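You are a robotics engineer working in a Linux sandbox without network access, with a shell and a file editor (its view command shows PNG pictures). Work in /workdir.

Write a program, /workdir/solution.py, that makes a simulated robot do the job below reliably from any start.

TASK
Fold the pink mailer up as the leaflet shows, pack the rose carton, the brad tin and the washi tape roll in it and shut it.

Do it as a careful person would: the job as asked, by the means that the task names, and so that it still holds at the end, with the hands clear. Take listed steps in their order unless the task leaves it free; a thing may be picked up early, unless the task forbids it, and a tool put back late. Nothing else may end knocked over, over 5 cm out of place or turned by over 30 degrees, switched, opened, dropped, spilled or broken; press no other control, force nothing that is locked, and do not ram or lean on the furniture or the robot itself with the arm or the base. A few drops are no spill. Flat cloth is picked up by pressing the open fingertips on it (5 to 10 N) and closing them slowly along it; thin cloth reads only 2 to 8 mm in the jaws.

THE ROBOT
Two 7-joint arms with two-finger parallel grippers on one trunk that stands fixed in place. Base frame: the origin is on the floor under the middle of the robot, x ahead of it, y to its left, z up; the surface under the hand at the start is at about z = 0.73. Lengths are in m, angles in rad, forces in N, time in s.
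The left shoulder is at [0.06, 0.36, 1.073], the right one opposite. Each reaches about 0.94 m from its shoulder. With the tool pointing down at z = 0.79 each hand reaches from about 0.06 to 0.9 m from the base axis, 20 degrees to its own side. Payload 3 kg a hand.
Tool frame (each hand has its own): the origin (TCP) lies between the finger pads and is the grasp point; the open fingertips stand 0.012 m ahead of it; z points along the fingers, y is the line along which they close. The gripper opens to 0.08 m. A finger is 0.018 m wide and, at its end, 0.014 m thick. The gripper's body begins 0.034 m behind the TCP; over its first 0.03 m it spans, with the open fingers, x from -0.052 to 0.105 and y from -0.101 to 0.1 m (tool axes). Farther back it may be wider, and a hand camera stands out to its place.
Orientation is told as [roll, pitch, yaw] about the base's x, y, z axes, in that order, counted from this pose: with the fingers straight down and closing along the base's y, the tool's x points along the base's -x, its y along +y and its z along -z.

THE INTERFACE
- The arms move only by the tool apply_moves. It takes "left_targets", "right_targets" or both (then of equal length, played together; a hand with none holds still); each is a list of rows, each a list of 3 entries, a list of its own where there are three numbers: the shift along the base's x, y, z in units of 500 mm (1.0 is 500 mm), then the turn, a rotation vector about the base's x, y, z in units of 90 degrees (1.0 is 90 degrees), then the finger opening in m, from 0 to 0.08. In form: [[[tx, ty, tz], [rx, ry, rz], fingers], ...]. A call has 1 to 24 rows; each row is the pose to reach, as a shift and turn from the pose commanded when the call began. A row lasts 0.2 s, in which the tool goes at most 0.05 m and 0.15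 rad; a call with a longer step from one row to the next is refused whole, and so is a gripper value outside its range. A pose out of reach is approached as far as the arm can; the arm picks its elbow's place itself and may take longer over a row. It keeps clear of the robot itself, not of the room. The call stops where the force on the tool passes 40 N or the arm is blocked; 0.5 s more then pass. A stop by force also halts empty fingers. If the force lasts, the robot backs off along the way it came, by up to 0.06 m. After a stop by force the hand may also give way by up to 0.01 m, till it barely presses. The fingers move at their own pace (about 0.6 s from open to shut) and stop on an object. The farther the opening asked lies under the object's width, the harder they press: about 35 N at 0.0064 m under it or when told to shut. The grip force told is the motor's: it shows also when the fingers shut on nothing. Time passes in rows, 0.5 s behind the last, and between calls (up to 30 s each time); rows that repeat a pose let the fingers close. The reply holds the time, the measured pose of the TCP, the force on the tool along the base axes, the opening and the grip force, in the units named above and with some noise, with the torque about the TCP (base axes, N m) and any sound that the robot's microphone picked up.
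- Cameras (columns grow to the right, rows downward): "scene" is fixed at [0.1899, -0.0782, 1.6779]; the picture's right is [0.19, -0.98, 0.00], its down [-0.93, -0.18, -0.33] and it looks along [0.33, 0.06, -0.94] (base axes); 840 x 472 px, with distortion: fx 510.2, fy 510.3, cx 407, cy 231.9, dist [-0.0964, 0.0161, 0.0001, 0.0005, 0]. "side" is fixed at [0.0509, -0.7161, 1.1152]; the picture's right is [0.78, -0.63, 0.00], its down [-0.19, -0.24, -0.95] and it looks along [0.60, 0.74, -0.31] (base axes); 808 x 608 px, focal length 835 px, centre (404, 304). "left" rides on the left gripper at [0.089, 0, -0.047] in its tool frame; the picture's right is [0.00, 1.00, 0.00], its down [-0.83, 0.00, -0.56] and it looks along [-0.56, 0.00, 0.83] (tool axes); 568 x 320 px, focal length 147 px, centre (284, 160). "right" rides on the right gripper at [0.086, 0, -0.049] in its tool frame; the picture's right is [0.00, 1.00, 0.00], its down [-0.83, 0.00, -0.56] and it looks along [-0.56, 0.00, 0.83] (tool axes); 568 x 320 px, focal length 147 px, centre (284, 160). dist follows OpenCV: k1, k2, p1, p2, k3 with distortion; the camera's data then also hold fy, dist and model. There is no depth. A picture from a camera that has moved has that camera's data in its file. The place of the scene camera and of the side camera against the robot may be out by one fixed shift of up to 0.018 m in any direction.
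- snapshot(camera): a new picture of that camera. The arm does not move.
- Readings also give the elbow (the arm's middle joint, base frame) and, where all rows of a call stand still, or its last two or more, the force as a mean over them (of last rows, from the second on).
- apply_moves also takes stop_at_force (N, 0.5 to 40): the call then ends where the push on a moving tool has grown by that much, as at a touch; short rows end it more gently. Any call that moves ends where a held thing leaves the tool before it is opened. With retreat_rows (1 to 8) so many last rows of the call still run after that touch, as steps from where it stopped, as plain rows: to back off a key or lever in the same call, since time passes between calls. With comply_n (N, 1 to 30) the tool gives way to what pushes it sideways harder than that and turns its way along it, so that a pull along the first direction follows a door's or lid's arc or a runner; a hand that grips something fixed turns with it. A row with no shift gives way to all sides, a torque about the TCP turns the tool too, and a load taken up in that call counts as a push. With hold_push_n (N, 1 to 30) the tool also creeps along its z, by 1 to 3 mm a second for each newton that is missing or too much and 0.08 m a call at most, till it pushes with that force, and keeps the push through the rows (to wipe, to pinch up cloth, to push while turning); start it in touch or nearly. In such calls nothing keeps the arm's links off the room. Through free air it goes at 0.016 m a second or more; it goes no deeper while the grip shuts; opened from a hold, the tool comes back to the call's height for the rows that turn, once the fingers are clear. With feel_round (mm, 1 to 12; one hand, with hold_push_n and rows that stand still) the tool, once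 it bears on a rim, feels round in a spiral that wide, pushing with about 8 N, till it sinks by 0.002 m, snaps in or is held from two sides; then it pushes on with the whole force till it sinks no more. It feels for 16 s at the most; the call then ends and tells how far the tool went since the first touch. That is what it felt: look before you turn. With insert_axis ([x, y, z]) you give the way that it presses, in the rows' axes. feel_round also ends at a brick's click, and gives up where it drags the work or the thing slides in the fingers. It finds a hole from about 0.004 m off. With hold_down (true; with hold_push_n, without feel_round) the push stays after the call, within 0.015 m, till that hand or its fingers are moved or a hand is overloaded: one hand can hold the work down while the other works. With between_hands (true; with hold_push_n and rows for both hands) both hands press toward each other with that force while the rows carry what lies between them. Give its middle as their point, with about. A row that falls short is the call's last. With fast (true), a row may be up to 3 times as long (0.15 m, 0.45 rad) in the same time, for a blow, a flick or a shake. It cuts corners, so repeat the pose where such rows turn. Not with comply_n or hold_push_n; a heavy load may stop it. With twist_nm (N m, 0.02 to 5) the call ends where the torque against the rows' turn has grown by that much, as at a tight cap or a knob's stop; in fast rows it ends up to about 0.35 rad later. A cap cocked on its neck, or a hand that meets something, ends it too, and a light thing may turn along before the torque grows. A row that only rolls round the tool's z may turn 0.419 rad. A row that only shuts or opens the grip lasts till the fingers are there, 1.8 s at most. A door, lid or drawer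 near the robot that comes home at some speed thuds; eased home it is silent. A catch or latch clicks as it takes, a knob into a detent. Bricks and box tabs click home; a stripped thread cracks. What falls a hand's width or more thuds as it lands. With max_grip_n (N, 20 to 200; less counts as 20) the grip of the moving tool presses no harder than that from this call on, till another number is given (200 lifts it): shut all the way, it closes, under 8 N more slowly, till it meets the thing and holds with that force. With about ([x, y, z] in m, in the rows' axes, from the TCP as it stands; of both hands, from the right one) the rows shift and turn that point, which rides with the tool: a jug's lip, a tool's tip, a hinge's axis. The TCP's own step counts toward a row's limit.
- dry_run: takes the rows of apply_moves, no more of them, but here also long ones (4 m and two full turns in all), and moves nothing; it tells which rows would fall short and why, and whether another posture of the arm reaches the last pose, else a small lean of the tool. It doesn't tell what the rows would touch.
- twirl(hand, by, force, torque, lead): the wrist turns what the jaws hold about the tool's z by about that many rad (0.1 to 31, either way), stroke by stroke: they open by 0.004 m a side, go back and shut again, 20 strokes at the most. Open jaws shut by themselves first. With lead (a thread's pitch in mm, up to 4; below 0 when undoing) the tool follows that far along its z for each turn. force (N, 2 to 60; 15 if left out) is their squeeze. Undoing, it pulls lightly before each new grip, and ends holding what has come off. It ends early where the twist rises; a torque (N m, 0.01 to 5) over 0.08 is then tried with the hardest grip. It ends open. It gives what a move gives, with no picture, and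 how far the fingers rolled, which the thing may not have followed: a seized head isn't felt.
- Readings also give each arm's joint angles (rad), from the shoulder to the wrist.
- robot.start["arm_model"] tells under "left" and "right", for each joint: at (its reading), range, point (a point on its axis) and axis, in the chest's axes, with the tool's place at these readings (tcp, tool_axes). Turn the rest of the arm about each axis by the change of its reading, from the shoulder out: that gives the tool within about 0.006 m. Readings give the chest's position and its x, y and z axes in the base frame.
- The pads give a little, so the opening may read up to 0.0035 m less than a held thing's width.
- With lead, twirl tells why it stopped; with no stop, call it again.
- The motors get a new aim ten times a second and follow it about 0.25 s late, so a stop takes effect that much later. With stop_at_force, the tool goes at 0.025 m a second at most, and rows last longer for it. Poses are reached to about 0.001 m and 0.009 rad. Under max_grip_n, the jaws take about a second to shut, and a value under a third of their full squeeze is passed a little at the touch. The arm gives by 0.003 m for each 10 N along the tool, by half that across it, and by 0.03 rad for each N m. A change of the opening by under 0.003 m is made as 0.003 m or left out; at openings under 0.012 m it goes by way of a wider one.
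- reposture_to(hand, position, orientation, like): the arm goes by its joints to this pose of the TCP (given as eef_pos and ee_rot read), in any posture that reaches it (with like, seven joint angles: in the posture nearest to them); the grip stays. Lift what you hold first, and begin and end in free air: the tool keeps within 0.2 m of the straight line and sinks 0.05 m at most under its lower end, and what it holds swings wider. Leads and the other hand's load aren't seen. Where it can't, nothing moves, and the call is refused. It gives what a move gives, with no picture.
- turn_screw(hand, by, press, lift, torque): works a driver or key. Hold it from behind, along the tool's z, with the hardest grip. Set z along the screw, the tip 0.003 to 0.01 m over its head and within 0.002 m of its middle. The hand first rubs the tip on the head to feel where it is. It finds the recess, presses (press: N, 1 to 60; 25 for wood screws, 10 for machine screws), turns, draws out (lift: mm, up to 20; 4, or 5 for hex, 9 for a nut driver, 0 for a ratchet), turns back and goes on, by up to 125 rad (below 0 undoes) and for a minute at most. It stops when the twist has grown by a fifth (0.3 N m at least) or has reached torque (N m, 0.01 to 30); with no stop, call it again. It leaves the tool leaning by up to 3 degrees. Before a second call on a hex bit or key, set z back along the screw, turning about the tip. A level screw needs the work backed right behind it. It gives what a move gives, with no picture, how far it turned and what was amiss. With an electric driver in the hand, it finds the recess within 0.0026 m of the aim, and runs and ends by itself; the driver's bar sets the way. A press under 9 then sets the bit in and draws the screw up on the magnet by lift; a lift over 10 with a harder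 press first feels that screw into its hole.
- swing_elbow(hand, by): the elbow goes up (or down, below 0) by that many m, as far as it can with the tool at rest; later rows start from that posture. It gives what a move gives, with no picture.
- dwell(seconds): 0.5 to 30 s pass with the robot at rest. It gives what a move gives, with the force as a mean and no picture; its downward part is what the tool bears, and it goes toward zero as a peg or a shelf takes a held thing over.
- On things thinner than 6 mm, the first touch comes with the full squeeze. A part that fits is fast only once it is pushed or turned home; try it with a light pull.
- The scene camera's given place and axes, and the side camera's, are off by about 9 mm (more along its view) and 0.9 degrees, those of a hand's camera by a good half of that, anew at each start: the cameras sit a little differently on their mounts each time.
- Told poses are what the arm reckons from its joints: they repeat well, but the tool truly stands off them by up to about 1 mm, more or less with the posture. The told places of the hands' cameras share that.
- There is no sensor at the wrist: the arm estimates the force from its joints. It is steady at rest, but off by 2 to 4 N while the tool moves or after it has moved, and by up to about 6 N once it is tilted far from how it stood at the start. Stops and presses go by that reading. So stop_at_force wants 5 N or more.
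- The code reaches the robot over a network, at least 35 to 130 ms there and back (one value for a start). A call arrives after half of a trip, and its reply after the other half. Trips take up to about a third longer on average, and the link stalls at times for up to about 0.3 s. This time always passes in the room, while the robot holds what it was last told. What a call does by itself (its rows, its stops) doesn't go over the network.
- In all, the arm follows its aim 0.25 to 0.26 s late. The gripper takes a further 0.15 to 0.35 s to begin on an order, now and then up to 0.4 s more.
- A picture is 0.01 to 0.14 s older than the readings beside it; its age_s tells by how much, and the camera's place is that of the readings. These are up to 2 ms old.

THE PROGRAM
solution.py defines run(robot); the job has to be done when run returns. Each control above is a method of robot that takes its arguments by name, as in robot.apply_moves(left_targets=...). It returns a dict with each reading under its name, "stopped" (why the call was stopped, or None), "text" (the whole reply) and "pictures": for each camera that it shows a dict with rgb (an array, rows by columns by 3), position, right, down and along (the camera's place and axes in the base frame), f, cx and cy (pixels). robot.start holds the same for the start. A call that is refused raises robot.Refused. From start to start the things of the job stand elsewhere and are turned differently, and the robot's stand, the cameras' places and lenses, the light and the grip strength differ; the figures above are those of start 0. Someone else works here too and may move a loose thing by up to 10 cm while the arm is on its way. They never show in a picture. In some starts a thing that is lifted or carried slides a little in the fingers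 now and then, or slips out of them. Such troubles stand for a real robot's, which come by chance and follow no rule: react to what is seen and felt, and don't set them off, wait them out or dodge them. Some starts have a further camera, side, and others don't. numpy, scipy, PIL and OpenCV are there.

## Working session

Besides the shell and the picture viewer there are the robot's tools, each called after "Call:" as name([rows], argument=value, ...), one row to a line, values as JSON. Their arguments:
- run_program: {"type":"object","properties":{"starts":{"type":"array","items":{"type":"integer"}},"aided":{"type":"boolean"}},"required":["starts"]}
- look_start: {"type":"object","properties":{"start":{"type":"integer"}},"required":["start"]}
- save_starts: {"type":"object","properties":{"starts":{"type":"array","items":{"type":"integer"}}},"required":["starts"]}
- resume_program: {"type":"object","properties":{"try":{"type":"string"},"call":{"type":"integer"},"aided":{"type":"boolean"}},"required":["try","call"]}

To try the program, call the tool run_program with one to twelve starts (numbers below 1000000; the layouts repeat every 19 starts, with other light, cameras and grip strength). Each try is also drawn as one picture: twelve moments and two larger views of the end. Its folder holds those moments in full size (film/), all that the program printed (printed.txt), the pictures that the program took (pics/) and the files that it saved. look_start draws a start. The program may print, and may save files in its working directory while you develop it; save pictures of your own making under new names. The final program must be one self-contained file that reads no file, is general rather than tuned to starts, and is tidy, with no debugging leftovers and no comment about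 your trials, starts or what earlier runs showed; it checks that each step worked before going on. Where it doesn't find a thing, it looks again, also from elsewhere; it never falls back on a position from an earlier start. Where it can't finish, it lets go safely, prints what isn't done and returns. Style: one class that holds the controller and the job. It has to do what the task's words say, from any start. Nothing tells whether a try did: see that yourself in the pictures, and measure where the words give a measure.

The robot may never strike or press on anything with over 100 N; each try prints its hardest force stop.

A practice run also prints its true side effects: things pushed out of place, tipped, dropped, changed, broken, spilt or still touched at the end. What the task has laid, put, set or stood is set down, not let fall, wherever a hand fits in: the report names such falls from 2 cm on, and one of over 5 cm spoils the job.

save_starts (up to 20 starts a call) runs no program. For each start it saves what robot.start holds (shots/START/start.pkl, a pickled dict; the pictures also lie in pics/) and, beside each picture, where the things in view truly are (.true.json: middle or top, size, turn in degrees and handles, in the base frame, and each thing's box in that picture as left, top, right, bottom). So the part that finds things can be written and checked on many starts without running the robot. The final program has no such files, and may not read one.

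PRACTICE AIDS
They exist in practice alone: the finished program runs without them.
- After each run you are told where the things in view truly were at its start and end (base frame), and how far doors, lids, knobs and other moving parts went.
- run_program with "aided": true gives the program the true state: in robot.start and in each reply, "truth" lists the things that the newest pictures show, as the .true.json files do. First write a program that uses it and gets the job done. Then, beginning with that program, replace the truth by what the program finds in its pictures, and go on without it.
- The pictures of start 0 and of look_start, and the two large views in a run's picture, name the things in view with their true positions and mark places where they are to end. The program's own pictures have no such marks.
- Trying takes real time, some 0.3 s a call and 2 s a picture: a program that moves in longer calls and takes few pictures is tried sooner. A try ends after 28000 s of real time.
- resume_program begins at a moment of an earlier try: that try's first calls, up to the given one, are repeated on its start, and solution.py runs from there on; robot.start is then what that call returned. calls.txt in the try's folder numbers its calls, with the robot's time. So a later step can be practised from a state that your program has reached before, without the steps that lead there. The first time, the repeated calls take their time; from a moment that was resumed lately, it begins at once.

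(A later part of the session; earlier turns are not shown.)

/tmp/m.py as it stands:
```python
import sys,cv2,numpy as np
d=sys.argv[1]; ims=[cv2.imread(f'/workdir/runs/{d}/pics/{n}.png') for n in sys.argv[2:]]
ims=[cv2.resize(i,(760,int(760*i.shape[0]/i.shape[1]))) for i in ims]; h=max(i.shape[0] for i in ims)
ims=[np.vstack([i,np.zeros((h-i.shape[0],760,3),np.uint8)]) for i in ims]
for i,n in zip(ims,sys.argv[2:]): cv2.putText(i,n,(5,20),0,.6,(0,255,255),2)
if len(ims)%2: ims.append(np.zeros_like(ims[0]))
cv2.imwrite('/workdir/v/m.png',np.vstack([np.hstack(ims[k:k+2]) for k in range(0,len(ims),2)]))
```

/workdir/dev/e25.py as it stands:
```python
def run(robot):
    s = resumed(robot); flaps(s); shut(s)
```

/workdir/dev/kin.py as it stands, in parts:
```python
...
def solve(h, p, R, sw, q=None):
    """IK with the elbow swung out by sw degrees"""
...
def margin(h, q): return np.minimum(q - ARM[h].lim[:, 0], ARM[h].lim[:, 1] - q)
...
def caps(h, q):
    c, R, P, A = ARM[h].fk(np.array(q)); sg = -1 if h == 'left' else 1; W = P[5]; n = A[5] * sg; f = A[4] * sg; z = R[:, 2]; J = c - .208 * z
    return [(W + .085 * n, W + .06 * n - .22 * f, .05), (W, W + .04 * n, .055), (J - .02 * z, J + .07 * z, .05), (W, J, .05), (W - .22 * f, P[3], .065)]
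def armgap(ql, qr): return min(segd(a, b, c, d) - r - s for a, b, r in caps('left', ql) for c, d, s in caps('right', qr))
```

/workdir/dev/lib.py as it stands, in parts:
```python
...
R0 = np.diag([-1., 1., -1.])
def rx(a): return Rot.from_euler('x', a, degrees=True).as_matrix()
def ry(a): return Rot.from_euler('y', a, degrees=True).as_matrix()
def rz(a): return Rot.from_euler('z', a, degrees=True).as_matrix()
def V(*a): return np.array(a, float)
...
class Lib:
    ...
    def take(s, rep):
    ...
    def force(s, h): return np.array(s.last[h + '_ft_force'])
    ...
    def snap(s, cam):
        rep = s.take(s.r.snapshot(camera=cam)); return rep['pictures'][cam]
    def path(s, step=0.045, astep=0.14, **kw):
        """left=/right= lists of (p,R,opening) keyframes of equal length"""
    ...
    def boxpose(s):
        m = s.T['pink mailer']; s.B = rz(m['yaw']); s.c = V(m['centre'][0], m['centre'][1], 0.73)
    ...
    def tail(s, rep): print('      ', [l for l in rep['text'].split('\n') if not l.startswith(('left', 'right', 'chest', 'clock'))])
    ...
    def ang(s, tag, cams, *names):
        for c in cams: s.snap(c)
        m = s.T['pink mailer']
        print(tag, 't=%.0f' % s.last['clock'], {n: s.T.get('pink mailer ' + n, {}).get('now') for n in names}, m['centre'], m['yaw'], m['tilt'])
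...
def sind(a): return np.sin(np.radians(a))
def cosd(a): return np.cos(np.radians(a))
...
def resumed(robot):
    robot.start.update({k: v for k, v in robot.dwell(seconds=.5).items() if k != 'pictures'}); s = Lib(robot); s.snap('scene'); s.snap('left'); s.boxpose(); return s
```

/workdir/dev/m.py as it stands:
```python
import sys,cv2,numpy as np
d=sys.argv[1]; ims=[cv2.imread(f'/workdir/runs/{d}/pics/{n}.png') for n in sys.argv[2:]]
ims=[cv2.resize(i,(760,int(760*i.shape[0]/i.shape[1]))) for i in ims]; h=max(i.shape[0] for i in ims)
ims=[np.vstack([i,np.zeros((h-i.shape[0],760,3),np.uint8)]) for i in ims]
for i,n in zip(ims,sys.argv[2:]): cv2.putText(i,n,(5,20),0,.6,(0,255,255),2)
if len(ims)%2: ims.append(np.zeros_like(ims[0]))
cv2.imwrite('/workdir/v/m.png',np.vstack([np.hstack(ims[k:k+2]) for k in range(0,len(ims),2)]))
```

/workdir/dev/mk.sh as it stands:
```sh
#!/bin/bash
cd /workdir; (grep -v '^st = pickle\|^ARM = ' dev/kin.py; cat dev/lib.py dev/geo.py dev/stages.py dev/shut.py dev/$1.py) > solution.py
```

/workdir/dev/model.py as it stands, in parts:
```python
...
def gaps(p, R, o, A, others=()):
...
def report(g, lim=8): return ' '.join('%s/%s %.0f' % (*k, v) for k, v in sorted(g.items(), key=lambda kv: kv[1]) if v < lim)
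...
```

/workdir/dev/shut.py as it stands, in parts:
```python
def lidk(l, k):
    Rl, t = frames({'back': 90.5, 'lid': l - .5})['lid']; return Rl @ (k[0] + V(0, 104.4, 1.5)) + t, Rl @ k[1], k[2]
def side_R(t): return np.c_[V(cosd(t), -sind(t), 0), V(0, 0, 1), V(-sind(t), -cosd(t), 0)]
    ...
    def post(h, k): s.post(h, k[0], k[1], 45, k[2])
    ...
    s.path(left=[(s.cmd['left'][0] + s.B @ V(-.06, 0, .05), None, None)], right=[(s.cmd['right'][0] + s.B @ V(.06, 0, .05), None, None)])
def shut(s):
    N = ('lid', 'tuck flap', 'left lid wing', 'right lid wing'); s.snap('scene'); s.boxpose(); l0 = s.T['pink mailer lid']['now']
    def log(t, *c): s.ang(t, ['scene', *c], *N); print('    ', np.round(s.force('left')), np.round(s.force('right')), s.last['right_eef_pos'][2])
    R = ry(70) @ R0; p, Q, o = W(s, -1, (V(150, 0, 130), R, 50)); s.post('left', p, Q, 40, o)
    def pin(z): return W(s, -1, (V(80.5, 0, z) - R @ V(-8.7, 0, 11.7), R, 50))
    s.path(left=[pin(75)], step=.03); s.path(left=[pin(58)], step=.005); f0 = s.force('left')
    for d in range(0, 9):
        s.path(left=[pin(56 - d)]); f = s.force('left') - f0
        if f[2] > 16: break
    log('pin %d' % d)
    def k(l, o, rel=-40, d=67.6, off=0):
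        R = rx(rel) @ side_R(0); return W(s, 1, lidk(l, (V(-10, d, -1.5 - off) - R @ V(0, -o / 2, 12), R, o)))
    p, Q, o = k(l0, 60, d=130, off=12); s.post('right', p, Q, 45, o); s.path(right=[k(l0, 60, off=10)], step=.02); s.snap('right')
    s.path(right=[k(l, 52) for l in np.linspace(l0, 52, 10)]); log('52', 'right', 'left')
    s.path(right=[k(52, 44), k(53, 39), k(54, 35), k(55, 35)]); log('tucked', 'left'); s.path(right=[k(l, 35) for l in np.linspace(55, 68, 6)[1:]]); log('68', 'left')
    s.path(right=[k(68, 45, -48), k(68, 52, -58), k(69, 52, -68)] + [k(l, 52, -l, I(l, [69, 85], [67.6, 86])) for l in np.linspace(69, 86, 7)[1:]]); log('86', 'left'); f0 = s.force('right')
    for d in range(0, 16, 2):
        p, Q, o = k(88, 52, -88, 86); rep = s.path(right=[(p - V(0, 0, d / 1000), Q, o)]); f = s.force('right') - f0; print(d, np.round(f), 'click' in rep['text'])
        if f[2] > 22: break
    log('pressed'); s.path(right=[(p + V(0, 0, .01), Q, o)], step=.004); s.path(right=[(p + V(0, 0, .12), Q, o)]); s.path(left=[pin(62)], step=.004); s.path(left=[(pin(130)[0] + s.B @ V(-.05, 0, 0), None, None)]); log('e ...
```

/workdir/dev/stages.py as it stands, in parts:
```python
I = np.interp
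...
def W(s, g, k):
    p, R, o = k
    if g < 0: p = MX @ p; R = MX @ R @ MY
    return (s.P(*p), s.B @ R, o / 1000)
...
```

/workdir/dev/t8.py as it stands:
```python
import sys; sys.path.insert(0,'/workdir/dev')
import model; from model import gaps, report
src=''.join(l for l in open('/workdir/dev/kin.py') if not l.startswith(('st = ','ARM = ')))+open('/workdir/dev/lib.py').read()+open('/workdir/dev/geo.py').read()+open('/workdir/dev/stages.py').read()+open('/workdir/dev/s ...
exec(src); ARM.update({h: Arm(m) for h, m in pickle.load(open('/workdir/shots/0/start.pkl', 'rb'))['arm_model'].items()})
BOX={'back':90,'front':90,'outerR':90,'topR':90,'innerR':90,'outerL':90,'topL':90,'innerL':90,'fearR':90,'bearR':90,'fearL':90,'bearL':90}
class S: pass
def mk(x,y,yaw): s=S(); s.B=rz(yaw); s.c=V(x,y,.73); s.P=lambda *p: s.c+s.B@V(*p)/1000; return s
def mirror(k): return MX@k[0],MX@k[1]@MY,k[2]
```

View /workdir/v/m.png

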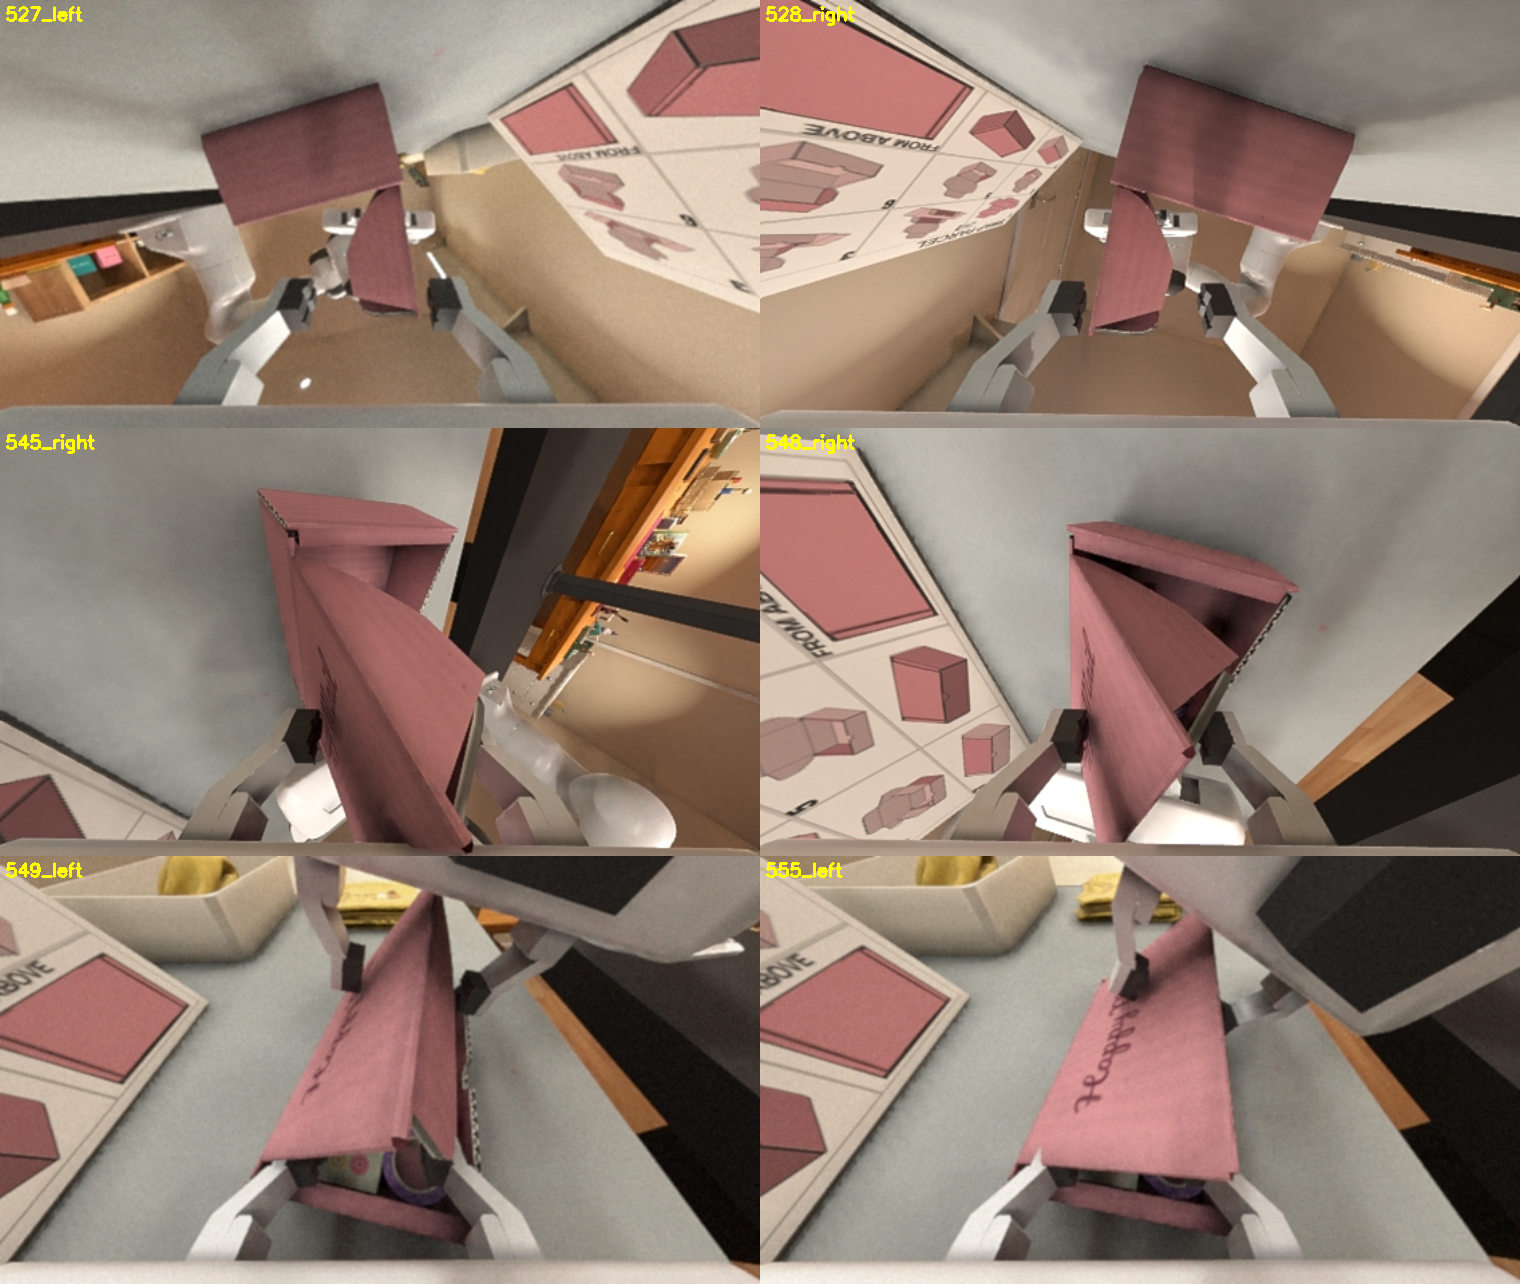

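```bash
cd /workdir; python3 - <<'E'
s=open('dev/shut.py').read()
i=s.index('def shut(s):')
s=s[:i]+'''def pin(z, X=81.5, o=26, Y=-20, t=80): R = ry(t) @ R0; return V(X, Y, z) - R @ V(-8.7, 0, 11.7), R, o
def corner(l, o, rel=-40, d=67.6, off=0, X=-22):
    R = rx(rel) @ side_R(0); return lidk(l, (V(X, d, -1.5 - off) - R @ V(0, -o / 2, 12), R, o))
def shut(s):
    N = ('lid', 'tuck flap', 'left lid wing', 'right lid wing'); s.snap('scene'); s.boxpose(); l0 = s.T['pink mailer lid']['now']
    def log(t, *c): s.ang(t, ['scene', *c], *N); print('    ', np.round(s.force('left')), np.round(s.force('right')), s.last['right_eef_pos'][2])
    def L(*k, **kw):
        if s.path(left=[W(s, -1, x) for x in k], **kw)['stopped']: raise SystemError('stop')
    def Rr(*k, **kw):
        rep = s.path(right=[W(s, 1, x) for x in k], **kw)
        if 'heard' in rep['text']: s.tail(rep)
        if rep['stopped']: log('stopped', 'left', 'right'); raise SystemError('stop')
    p, Q, o = W(s, -1, pin(110, 140)); s.post('left', p, Q, 40, o)
    L(pin(72), step=.03); s.snap('left'); L(pin(58), step=.005); f0 = s.force('left')
    for d in range(0, 9):
        L(pin(56 - d)); f = s.force('left') - f0
        if f[2] > 16: break
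    log('pin %d' % d, 'left'); k = corner
    p, Q, o = W(s, 1, k(l0, 60, d=130, off=12)); s.post('right', p, Q, 45, o); Rr(k(l0, 60, off=10), step=.02); s.snap('right')
    Rr(*[k(l, 56) for l in np.linspace(l0, 30, 6)]); log('30', 'left'); Rr(*[k(l, 52) for l in np.linspace(30, 52, 6)]); log('52', 'right', 'left')
    Rr(k(52, 44), k(53, 39), k(54, 35), k(55, 35)); log('tucked', 'left'); Rr(*[k(l, 35) for l in np.linspace(55, 68, 6)[1:]]); log('68', 'left')
    Rr(k(68, 45, -48), k(68, 52, -58), k(69, 52, -68)); log('open', 'left')
    L(pin(58), step=.004); L(pin(62, 110), step=.01)
    Rr(*[k(l, 52, -l, I(l, [69, 85], [67.6, 86]), X=I(l, [69, 85], [-22, -22])) for l in np.linspace(69, 84, 7)[1:]]); log('84', 'left'); f0 = s.force('right')
    for d in range(-4, 16, 2):
        p, Q, o = k(88, 52, -88, 86); Rr((p - V(0, 0, d), Q, o)); f = s.force('right') - f0; s.ang('%d %s' % (d, np.round(f)), ['left'], *N)
        if f[2] > 22: break
    log('pressed'); Rr((p + V(0, 0, 10), Q, o), step=.004); Rr((p + V(0, 0, 120), Q, o)); L(pin(130, 160)); log('end', 'left', 'right')
    s.take(s.r.dwell(seconds=20)); log('later', 'left', 'right')
'''
open('dev/shut.py','w').write(s)
open('dev/e26.py','w').write('def run(robot):\n    s = resumed(robot); shut(s)\n')
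E
cat > /tmp/a.py <<'E'
exec(open('/workdir/dev/t8.py').read())
s=mk(.483,-.07,-89)
P=mirror(pin(56))
for l,o,e in ((4,56,93),(30,56,93),(52,52,93),(55,35,113),(68,35,113)):
    A=dict(BOX,lid=l,tuck=e,wingL=95,wingR=102)
    print(l,'pin',report(gaps(*P,A,[corner(l,o)])),'| R',report(gaps(*corner(l,o),A)))
    ql,_=solve('left',*W(s,-1,pin(56))[:2],40); qr,_=solve('right',*W(s,1,corner(l,o))[:2],45); print(np.round(ql,2),np.round(qr,2),armgap(ql,qr))
for a,b,r in caps('left',ql): print(min(a[2],b[2])-r-.73)
E
python3 /tmp/a.py; dev/mk.sh e26
```

```text
4 pin f+/topL -0 f-/topL -0 f+/outerL -0 f-/outerL -0 f+/fearL 2 f+/front 3 f+/innerL 3 f-/innerL 3 | R f-/lid 0 f+/tuck 5
[-0.5   0.94  0.84  2.28  1.59  0.74  0.09] [-0.34  0.95  1.05  1.71 -0.41  1.45 -0.72] 0.17057745388410928
30 pin f+/topL -0 f-/topL -0 f+/outerL -0 f-/outerL -0 f+/fearL 2 f+/front 3 f+/innerL 3 f-/innerL 3 f-/wingL 7 | R f-/lid 0 f+/tuck 5
[-0.5   0.94  0.84  2.28  1.59  0.74  0.09] [-0.57  0.85  1.22  2.16 -0.86  1.01 -0.41] 0.16303896152774566
52 pin f+/topL -0 f-/topL -0 f+/outerL -0 f-/outerL -0 f+/fearL 2 f+/front 3 f+/innerL 3 f-/innerL 3 f-/wingL 6 f+/wingL 8 | R f-/lid 0 f+/tuck 2
[-0.5   0.94  0.84  2.28  1.59  0.74  0.09] [-0.61  0.84  1.23  2.36 -1.46  0.86  0.07] 0.15597845047010772
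55 pin f+/topL -0 f-/topL -0 f+/outerL -0 f-/outerL -0 f+/fearL 2 f+/front 3 f+/innerL 3 f-/innerL 3 f-/wingL 6 f+/wingL 8 | R f+/tuck 0 f-/lid 0
[-0.5   0.94  0.84  2.28  1.59  0.74  0.09] [-0.6   0.85  1.22  2.36 -1.53  0.86  0.12] 0.1540203476926585
68 pin f+/topL -0 f-/topL -0 f+/outerL -0 f-/outerL -0 f+/fearL 2 f+/front 3 f+/innerL 3 f-/innerL 3 f-/lid 5 f-/wingL 5 f+/wingL 6 f+/tuck 8 | R f+/tuck 0 f-/lid 0 f+/front 3
[-0.5   0.94  0.84  2.28  1.59  0.74  0.09] [-0.55  0.86  1.19  2.43 -1.89  0.94  0.43] 0.14757236063221074
0.14604884162858855
0.13384570621429337
0.04056447833657495
0.052720204529109416
0.29804742062856926
```

Call:
resume_program(try="042_start13", call=474, aided=true)

```text
start 13: the program crashed; ended at 602 s after 23 calls; force stops 2, the hardest at 61 N; side effects: swap box flap is still touched; swap box left roll is still touched; swap box lid is still touched; picture: runs/043_start13/film.png
truly, at the start (base frame, m): pink mailer middle [0.475, -0.059, 0.731], turned -173.0 degrees; rose carton middle [0.489, 0.405, 0.746], turned -5.0 degrees; pink mailer inside top [0.476, -0.063, 0.733], turned -173.0 degrees; brad tin middle [0.471, 0.317, 0.746], turned -11.0 degrees; washi tape roll middle [0.454, 0.229, 0.746], turned -11.0 degrees; small project board middle [0.471, 0.317, 0.733], turned -11.0 degrees; pink mailer right outer wall middle [0.366, -0.072, 0.731], turned to -0.0 degrees (shut 90.0, open 0.0); pink mailer right front ear middle [0.365, 0.005, 0.731], turned to -0.0 degrees (shut 90.0, open 0.0); pink mailer right wall top middle [0.336, -0.076, 0.731], turned to -0.0 degrees (shut 90.0, open 0.0); pink mailer front wall middle [0.466, 0.018, 0.731], turned to 0.0 degrees (shut 90.0, open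 0.0); pink mailer right back ear middle [0.383, -0.147, 0.731], turned to 0.0 degrees (shut 90.0, open 0.0); pink mailer right inner wall middle [0.307, -0.079, 0.731], turned to -0.0 degrees (shut 90.0, open 0.0); pink mailer back wall middle [0.484, -0.137, 0.731], turned to -0.0 degrees (shut 90.0, open 0.0); pink mailer left outer wall middle [0.584, -0.046, 0.731], turned to -0.0 degrees (shut 90.0, open 0.0); pink mailer left front ear middle [0.568, 0.029, 0.731], turned to -0.0 degrees (shut 90.0, open 0.0); pink mailer right lid wing middle [0.403, -0.224, 0.731], turned to 0.0 degrees (shut 90.0, open 0.0)
truly, at the end (base frame, m): pink mailer middle [0.486, -0.078, 0.773], turned -87.0 degrees; rose carton middle [0.504, -0.023, 0.756], turned 3.0 degrees; pink mailer inside top [0.49, -0.077, 0.775], turned -87.0 degrees; brad tin middle [0.503, -0.059, 0.776], turned -7.0 degrees; washi tape roll middle [0.456, -0.028, 0.757], turned -16.0 degrees; pink mailer left wall top middle [0.482, 0.018, 0.778], turned to 94.9 degrees (shut 90.0, open 0.0); pink mailer right lid wing middle [0.518, -0.083, 0.897], turned to 102.2 degrees (shut 90.0, open 0.0); pink mailer left inner wall middle [0.482, 0.002, 0.758], turned to 84.5 degrees (shut 90.0, open 0.0); pink mailer left outer wall middle [0.482, 0.008, 0.754], turned to 89.5 degrees (shut 90.0, open 0.0); pink mailer tuck flap middle [0.511, -0.005, 0.896], turned to 117.0 degrees (shut 90.0, open 0.0); pink mailer lid middle [0.534, -0.024, 0.862], turned to 0.7 degrees (shut 90.0, open 0.0); pink mailer left lid wing middle [0.512, 0.036, 0.827], turned to 94.6 degrees (shut 90.0, open 0.0); pink mailer front wall middle [0.434, -0.067, 0.796], turned to 89.5 degrees (shut 90.0, open 0.0); pink mailer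 right wall top middle [0.488, -0.12, 0.86], turned to 89.4 degrees (shut 90.0, open 0.0); pink mailer back wall middle [0.537, -0.062, 0.796], turned to 90.4 degrees (shut 90.0, open 0.0); pink mailer right inner wall middle [0.489, -0.13, 0.835], turned to 89.8 degrees (shut 90.0, open 0.0)
truly, parts that move: pink mailer right outer wall turns from 90 (shut) to 0 (open) degrees: -0 at the start, -0 to 89.5 on the way, 89.5 at the end; pink mailer right front ear turns from 90 (shut) to 0 (open) degrees: -0 at the start, -0 to -0 on the way, -0 at the end; pink mailer right wall top turns from 90 (shut) to 0 (open) degrees: -0 at the start, -0 to 89.6 on the way, 89.4 at the end; pink mailer front wall turns from 90 (shut) to 0 (open) degrees: 0 at the start, 0 to 89.5 on the way, 89.5 at the end; pink mailer right back ear turns from 90 (shut) to 0 (open) degrees: 0 at the start, 0 to 0 on the way, 0 at the end; pink mailer right inner wall turns from 90 (shut) to 0 (open) degrees: -0 at the start, -0 to 89.8 on the way, 89.8 at the end; pink mailer back wall turns from 90 (shut) to 0 (open) degrees: -0 at the start, -0 to 91.4 on the way, 90.4 at the end; pink mailer left outer wall turns from 90 (shut) to 0 (open) degrees: -0 at the start, -0 to 89.6 on the way, 89.5 at the end
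post left [-0.79  0.83  1.01  2.44  1.44  0.73  0.23] [-0.78  0.81  1.    2.44  1.44  0.74  0.23] err 0.0004  t=588
pin 5 t=596 {'lid': 4.4, 'tuck flap': 93.4, 'left lid wing': 94.9, 'right lid wing': 102.3} [0.483, -0.07, 0.731] -90.0 0
     [ 0.  1. 18.] [ 1.  1. -1.] 0.8849
post right [-0.38  0.89  1.13  1.67 -0.37  1.56 -0.71] [-0.37  0.86  1.1   1.68 -0.34  1.54 -0.73] err 0.0004  t=599
   STOP stopped in row 4 (right hand): the force on the tool passed its limit at 61 N (the readings are from after the stop); the commanded pose is now the measured one
stopped t=602 {'lid': 0.7, 'tuck flap': 117.0, 'left lid wing': 94.6, 'right lid wing': 102.2} [0.486, -0.078, 0.773] -87.0 30
     [1. 1. 3.] [-0. -4.  4.] 0.9074
Traceback (most recent call last):
  File "solution.py", line 525, in run
    s = resumed(robot); shut(s)
                        ~~~~^^^
  File "solution.py", line 513, in shut
    p, Q, o = W(s, 1, k(l0, 60, d=130, off=12)); s.post('right', p, Q, 45, o); Rr(k(l0, 60, off=10), step=.02); s.snap('right')
                                                                               ~~^^^^^^^^^^^^^^^^^^^^^^^^^^^^^
  File "solution.py", line 506, in Rr
    if rep['stopped']: log('stopped', 'left', 'right'); raise SystemError('stop')
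                                                        ^^^^^^^^^^^^^^^^^^^^^^^^^
SystemError: stop
```

```bash
cd /workdir; ls runs/043_start13/pics runs/043_start13/film; tail -8 runs/043_start13/calls.txt; python3 dev/m.py 043_start13 $(ls runs/043_start13/pics | grep png | tail -6 | sed 's/.png//')
```

```text
runs/043_start13/film:
00_492s.png
01_520s.png
02_520s.png
03_548s.png
04_577s.png
05_584s.png
06_584s.png
07_584s.png
08_596s.png
09_602s.png
10_602s.png
11_602s.png

runs/043_start13/pics:
535_scene.json
535_scene.png
536_left.json
536_left.png
537_scene.json
537_scene.png
541_left.json
541_left.png
549_scene.json
549_scene.png
550_left.json
550_left.png
554_scene.json
554_scene.png
555_left.json
555_left.png
556_right.json
556_right.png
490 596.3 s snapshot
491 596.4 s snapshot
492 599.1 s reposture_to
493 600.5 s apply_moves
494 601.9 s apply_moves
495 602.0 s snapshot
496 602.1 s snapshot
497 602.2 s snapshot
```

View /workdir/v/m.png

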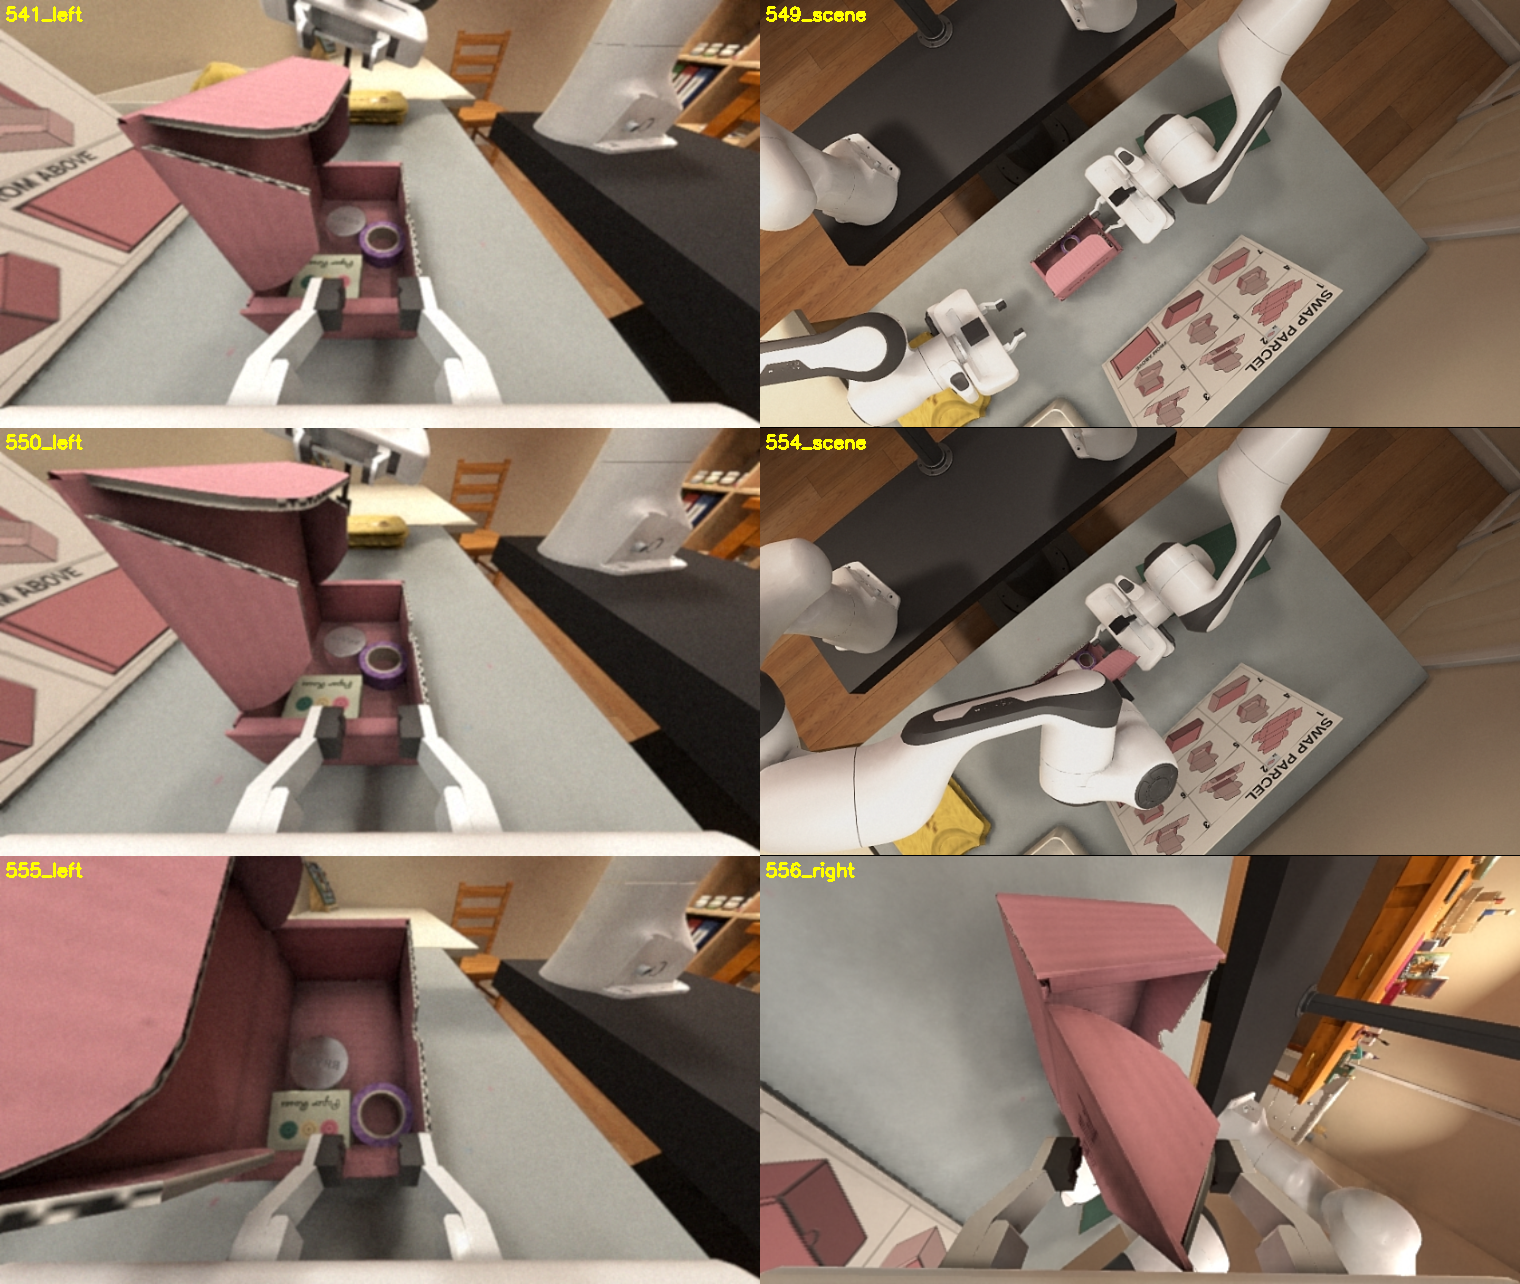

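View /workdir/runs/043_start13/film.png

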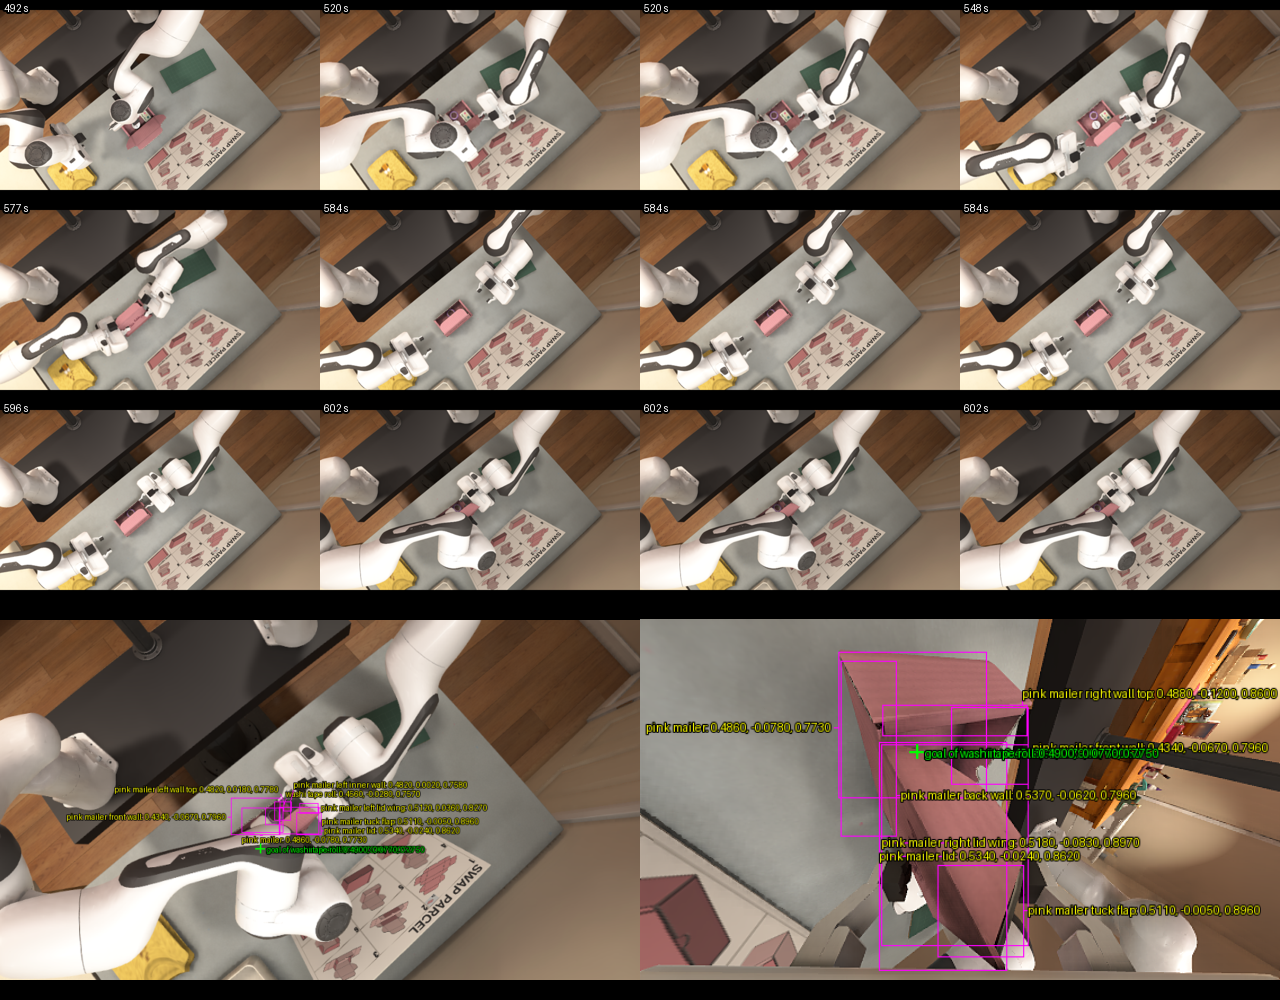

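```bash
cd /workdir
cat > /tmp/a.py <<'E'
exec(open('/workdir/dev/t8.py').read())
def corner(l, o, rel=-48, d=48, off=0, X=15):
    R = rx(rel) @ side_R(0); return lidk(l, (V(X, d, -1.5 - off) - R @ V(0, -o / 2, 12), R, o))
def stop(t=75, z=42, X=-12, o=80, psi=0):
    R = rz(-psi) @ rx(t) @ rz(-90) @ R0; return V(X, -53, z) - R @ V(8.7, 0, 11.7), R, o
print(stop()[1])
for c in ((.483,-.07),(.41,-.05),(.55,-.05)):
  s=mk(*c,-90)
  for t in (65,80):
    for sw_ in (30,60):
      k=stop(t); ql,e=solve('left',*W(s,1,k)[:2],sw_); print(c,t,sw_,np.round(ql,2),round(e,4),np.round(margin('left',ql).min(),2),[np.round(min(a[2],b[2])-r-.73,3) for a,b,r in caps('left',ql)], np.round(caps('left',ql)[0][0],2))
s=mk(.483,-.07,-90); P=stop(78); ql,e=solve('left',*W(s,1,P)[:2],45)
for l,o,e in ((-30,76,93),(4,76,93),(30,76,93),(52,70,93),(55,53,113),(68,53,113)):
    A=dict(BOX,lid=l,tuck=e,wingL=95,wingR=102)
    print(l,'stop',report(gaps(*P,A,[corner(l,o)]),20),'| R',report(gaps(*corner(l,o),A),12))
    qr,_=solve('right',*W(s,1,corner(l,o))[:2],45); print(np.round(qr,2),armgap(ql,qr))
E
python3 /tmp/a.py
```

```text
[[-0.      1.      0.    ]
 [ 0.2588  0.      0.9659]
 [ 0.9659  0.     -0.2588]]
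(0.483, -0.07) 65 30 [ 0.37  0.82  0.71  2.26 -2.16  1.42 -0.47] 0.0002 0.71 [np.float64(0.113), np.float64(0.126), np.float64(0.047), np.float64(0.077), np.float64(0.322)] [0.24 0.06 0.89]
(0.483, -0.07) 65 60 [-0.03  1.21  1.04  2.31 -2.48  1.76 -0.73] 0.0002 0.38 [np.float64(0.085), np.float64(0.107), np.float64(0.047), np.float64(0.077), np.float64(0.25)] [0.23 0.06 0.86]
(0.483, -0.07) 80 30 [ 0.52  0.91  0.61  2.22 -2.23  1.71 -0.37] 0.0002 0.63 [np.float64(0.072), np.float64(0.083), np.float64(0.009), np.float64(0.022), np.float64(0.282)] [0.22 0.05 0.85]
(0.483, -0.07) 80 60 [ 0.1   1.27  0.94  2.28 -2.66  2.01 -0.68] 0.0 0.21 [np.float64(0.037), np.float64(0.059), np.float64(0.009), np.float64(0.022), np.float64(0.211)] [0.22 0.06 0.82]
(0.41, -0.05) 65 30 [ 0.45  0.77  0.74  2.39 -2.05  1.5  -0.36] 0.0002 0.64 [np.float64(0.124), np.float64(0.134), np.float64(0.047), np.float64(0.077), np.float64(0.329)] [0.18 0.07 0.9 ]
(0.41, -0.05) 65 60 [ 0.05  1.18  1.05  2.44 -2.37  1.88 -0.59] 0.0002 0.49 [np.float64(0.1), np.float64(0.118), np.float64(0.047), np.float64(0.077), np.float64(0.257)] [0.17 0.08 0.88]
(0.41, -0.05) 80 30 [ 0.64  0.87  0.63  2.34 -2.08  1.79 -0.26] 0.0002 0.7 [np.float64(0.084), np.float64(0.09), np.float64(0.009), np.float64(0.022), np.float64(0.287)] [0.15 0.07 0.86]
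(0.41, -0.05) 80 60 [ 0.21  1.24  0.94  2.39 -2.5   2.15 -0.53] 0.0 0.37 [np.float64(0.054), np.float64(0.071), np.float64(0.009), np.float64(0.022), np.float64(0.217)] [0.15 0.08 0.83]
(0.55, -0.05) 65 30 [ 0.23  0.84  0.69  2.21 -2.28  1.34 -0.53] 0.0002 0.58 [np.float64(0.106), np.float64(0.122), np.float64(0.047), np.float64(0.077), np.float64(0.319)] [0.31 0.08 0.89]
(0.55, -0.05) 65 60 [-0.16  1.23  1.03  2.26 -2.59  1.64 -0.82] 0.0002 0.28 [np.float64(0.074), np.float64(0.099), np.float64(0.047), np.float64(0.077), np.float64(0.245)] [0.29 0.08 0.85]
(0.55, -0.05) 80 30 [ 0.37  0.92  0.61  2.19 -2.38  1.64 -0.43] 0.0002 0.48 [np.float64(0.065), np.float64(0.079), np.float64(0.009), np.float64(0.022), np.float64(0.279)] [0.29 0.08 0.85]
(0.55, -0.05) 80 60 [-0.06  1.29  0.93  2.23 -2.8   1.88 -0.76] 0.0 0.06 [np.float64(0.026), np.float64(0.052), np.float64(0.009), np.float64(0.022), np.float64(0.206)] [0.28 0.08 0.81]
-30 stop block/table -7 f+/front -0 f-/front -0 f-/innerL 10 f-/fearL 13 wrist/table 13 body2/table 15 f-/topL 15 f-/outerL 16 | R f-/lid -0 f+/tuck 7 body/lid 11 body/tuck 11
[ 0.11  1.53  0.81  0.48 -0.08  2.45 -0.81] 0.20251103994123099
4 stop block/table -7 f+/front -0 f-/front -0 f-/innerL 10 f-/fearL 13 wrist/table 13 body2/table 15 f-/topL 15 f-/outerL 16 | R f-/lid -0 f+/tuck 7 body/lid 11 body/tuck 11
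[-0.38  0.99  1.01  1.68 -0.35  1.55 -0.78] 0.1893302440774821
30 stop block/table -7 f+/front -0 f-/front -0 f-/innerL 10 f-/fearL 13 wrist/table 13 body2/table 15 f-/topL 15 f-/outerL 16 | R f-/lid -0 f+/tuck 7 body/lid 11 body/tuck 11
[-0.62  0.87  1.19  2.14 -0.73  1.08 -0.53] 0.1184575130996481
52 stop cam/hand -14 block/table -7 brk/hand -5 f+/front -0 f-/front -0 f-/innerL 10 f-/fearL 13 wrist/table 13 body2/table 15 f-/topL 15 f-/outerL 16 | R f-/lid -0 f+/tuck 2 body/lid 11 body/tuck 11
[-0.69  0.85  1.21  2.36 -1.29  0.85 -0.11] 0.09612188824033736
55 stop cam/hand -11 block/table -7 brk/hand -6 f+/front -0 f-/front -0 f-/innerL 10 f-/fearL 13 wrist/table 13 body2/table 15 f-/topL 15 f-/outerL 16 | R f-/lid -0 f+/tuck 1 body/lid 11 body/tuck 11
[-0.68  0.86  1.2   2.36 -1.37  0.84 -0.06] 0.09313192636624885
68 stop cam/hand -9 body2/hand -8 brk/hand -8 block/table -7 f+/front -0 f-/front -0 f+/hand 9 f-/innerL 10 f+/tuck 12 f-/tuck 12 f-/fearL 13 wrist/table 13 wrist/hand 14 body2/table 15 body/hand 15 f-/topL 15 f-/wingL 15 f-/outerL 16 | R f+/front -3 f-/lid -0 f+/tuck 1 body/lid 11 body/tuck 11
[-0.66  0.86  1.17  2.43 -1.76  0.85  0.26] 0.07103039314394231
```

```bash
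cd /workdir; cat > /tmp/a.py <<'E'
exec(open('/workdir/dev/t8.py').read())
def corner(l, o, rel=-48, d=48, off=0, X=-25):
    R = rx(rel) @ side_R(0); return lidk(l, (V(X, d, -1.5 - off) - R @ V(0, -o / 2, 12), R, o))
def stop(t=66, z=40, psi=55, o=80):
    R = rz(psi - 90) @ rx(t) @ rz(-90) @ R0; m = V(-84.7 + o / 2 * sind(psi), -53 + o / 2 * cosd(psi), z); return m - R @ V(8.7, 0, 11.7), R, o
for psi in (45,55,62):
  for t in (60,68):
    s=mk(.483,-.07,-90); P=stop(t,psi=psi); ql,e=solve('left',*W(s,1,P)[:2],35); print('psi',psi,t,np.round(ql,2))
    for l,o,e,rel in ((30,80,93,-60),(52,80,93,-65),(55,53,113,-48),(68,53,113,-48)):
        A=dict(BOX,lid=l,tuck=e,wingL=95,wingR=102); k=corner(l,o,rel)
        qr,_=solve('right',*W(s,1,k)[:2],45)
        print('  ',l,'stop',report(gaps(*P,A,[k]),12),'| %.3f'%armgap(ql,qr))
E
python3 /tmp/a.py
```

```text
psi 45 60 [-0.26  0.83  0.82  2.38  3.11  0.8  -0.67]
   30 stop f-/outerL -0 f+/front 0 cam/tuck 1 cam/hand 4 f-/bearL 4 body/outerL 5 body/topL 6 body/front 6 f-/innerL 7 body/fearL 7 f-/fearL 9 f-/topL 10 body/innerL 11 cam/wingL 11 cam/lid 11 | 0.147
   52 stop cam/hand -4 f-/outerL -0 f+/front 0 f-/bearL 4 body/outerL 5 body/topL 6 body/front 6 f-/innerL 7 body/fearL 7 cam/tuck 8 cam/lid 8 f-/fearL 9 f-/topL 10 body/innerL 11 cam/wingL 12 | 0.110
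   55 stop cam/hand -15 f-/outerL -0 brk/hand -0 f+/front 0 f-/bearL 4 body/outerL 5 body/topL 6 body/front 6 f-/innerL 7 body/fearL 7 f-/fearL 9 f-/topL 10 body2/hand 11 body/innerL 11 | 0.091
   68 stop body2/hand -19 cam/hand -14 brk/hand -10 body/hand -3 f-/outerL -0 f+/front 0 f-/bearL 4 body/outerL 5 body/topL 6 body/front 6 f+/hand 6 f-/innerL 7 body/fearL 7 f-/fearL 9 f-/topL 10 body/innerL 11 | 0.068
psi 45 68 [-0.23  0.86  0.77  2.42  2.97  0.98 -0.59]
   30 stop f-/outerL -0 f+/front 0 f-/bearL 4 body/outerL 5 body/topL 5 block/table 5 body/front 6 body/fearL 6 f-/innerL 7 f-/fearL 9 cam/tuck 10 body/innerL 11 f-/topL 12 | 0.170
   52 stop f-/outerL -0 f+/front 0 f-/bearL 4 body/outerL 5 cam/hand 5 body/topL 5 block/table 5 body/front 6 body/fearL 6 f-/innerL 7 f-/fearL 9 cam/lid 10 body/innerL 11 cam/tuck 11 f-/topL 12 | 0.132
   55 stop cam/hand -14 f-/outerL -0 f+/front 0 f-/bearL 4 body/outerL 5 body/topL 5 block/table 5 body/front 6 body/fearL 6 f-/innerL 7 f-/fearL 9 brk/hand 10 body/innerL 11 f-/topL 12 cam/lid 12 | 0.110
   68 stop cam/hand -14 body2/hand -13 brk/hand -4 body/hand -0 f-/outerL -0 f+/front 0 f-/bearL 4 body/outerL 5 body/topL 5 block/table 5 body/front 6 body/fearL 6 f-/innerL 7 f+/hand 8 f-/fearL 9 body/innerL 11 f-/topL 12 | 0.085
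psi 55 60 [-0.19  0.82  0.82  2.42  3.33  0.96 -0.68]
   30 stop cam/hand -1 f-/outerL 0 f+/front 0 f-/fearL 3 cam/tuck 3 f-/innerL 7 body/outerL 7 body/topL 8 body/front 8 body/fearL 9 f-/topL 10 | 0.156
   52 stop cam/hand -5 f-/outerL 0 f+/front 0 f-/fearL 3 f-/innerL 7 body/outerL 7 body/topL 8 body/front 8 cam/lid 8 cam/tuck 8 body/fearL 9 f-/topL 10 | 0.113
   55 stop cam/hand -14 f-/outerL 0 f+/front 0 brk/hand 3 f-/fearL 3 wrist/hand 5 body2/hand 5 f-/innerL 7 body/outerL 7 body/topL 8 body/front 8 body/fearL 9 f-/topL 10 | 0.087
   68 stop body2/hand -25 cam/hand -15 brk/hand -11 body/hand -3 f-/outerL 0 f+/front 0 f-/fearL 3 wrist/hand 5 f-/innerL 7 f+/hand 7 body/outerL 7 body/topL 8 body/front 8 body/fearL 9 f-/topL 10 | 0.060
psi 55 68 [-0.15  0.85  0.77  2.46  3.2   1.15 -0.6 ]
   30 stop f+/front 0 f-/outerL 0 f-/fearL 3 block/table 5 f-/innerL 7 body/outerL 7 body/front 8 body/topL 8 cam/hand 8 body/fearL 8 f-/topL 11 cam/tuck 12 | 0.178
   52 stop f+/front 0 f-/outerL 0 cam/hand 2 f-/fearL 3 block/table 5 f-/innerL 7 body/outerL 7 body/front 8 body/topL 8 body/fearL 8 f-/topL 11 | 0.134
   55 stop cam/hand -8 f+/front 0 f-/outerL 0 f-/fearL 3 brk/hand 5 block/table 5 f-/innerL 7 body/outerL 7 body/front 8 body/topL 8 body/fearL 8 f-/topL 11 | 0.106
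   68 stop body2/hand -21 cam/hand -16 brk/hand -6 body/hand -0 f+/front 0 f-/outerL 0 f-/fearL 3 block/table 5 f-/innerL 7 body/outerL 7 body/front 8 body/topL 8 f+/hand 8 body/fearL 8 f-/topL 11 | 0.078
psi 62 60 [-0.13  0.82  0.83  2.44  3.48  1.07 -0.66]
   30 stop cam/hand -2 f+/front 0 f-/outerL 0 f-/fearL 3 cam/tuck 6 f-/innerL 7 f-/topL 8 body/outerL 11 body/front 12 body/topL 12 | 0.161
   52 stop cam/hand -6 f+/front 0 f-/outerL 0 f-/fearL 3 f-/innerL 7 f-/topL 8 brk/hand 9 cam/lid 10 cam/tuck 10 body/outerL 11 body/front 12 body/topL 12 | 0.114
   55 stop cam/hand -12 brk/hand -4 wrist/hand -1 f+/front 0 f-/outerL 0 f-/fearL 3 body2/hand 4 f-/innerL 7 f-/topL 8 body/outerL 11 body/front 12 body/topL 12 | 0.085
   68 stop body2/hand -25 cam/hand -15 brk/hand -10 wrist/hand -2 f+/front 0 f-/outerL 0 body/hand 1 f-/fearL 3 f-/innerL 7 f+/hand 7 f-/topL 8 body/outerL 11 body/front 12 body/topL 12 | 0.056
psi 62 68 [-0.07  0.84  0.78  2.46  3.36  1.25 -0.58]
   30 stop f+/front -0 f-/outerL 0 f-/fearL 3 cam/hand 4 block/table 5 f-/innerL 7 f-/topL 10 body/outerL 11 body/front 11 body/topL 12 | 0.180
   52 stop cam/hand -4 f+/front -0 f-/outerL 0 f-/fearL 3 block/table 5 f-/innerL 7 f-/topL 10 body/outerL 11 body/front 11 body/topL 12 | 0.136
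   55 stop cam/hand -10 f+/front -0 f-/outerL 0 f-/fearL 3 brk/hand 3 block/table 5 f-/innerL 7 f-/topL 10 body/outerL 11 body/front 11 body/topL 12 | 0.104
   68 stop body2/hand -23 cam/hand -16 brk/hand -2 wrist/hand -2 f+/front -0 f-/outerL 0 f-/fearL 3 body/hand 5 block/table 5 f-/innerL 7 f+/hand 8 f-/topL 10 body/outerL 11 body/front 11 body/topL 12 | 0.074
```

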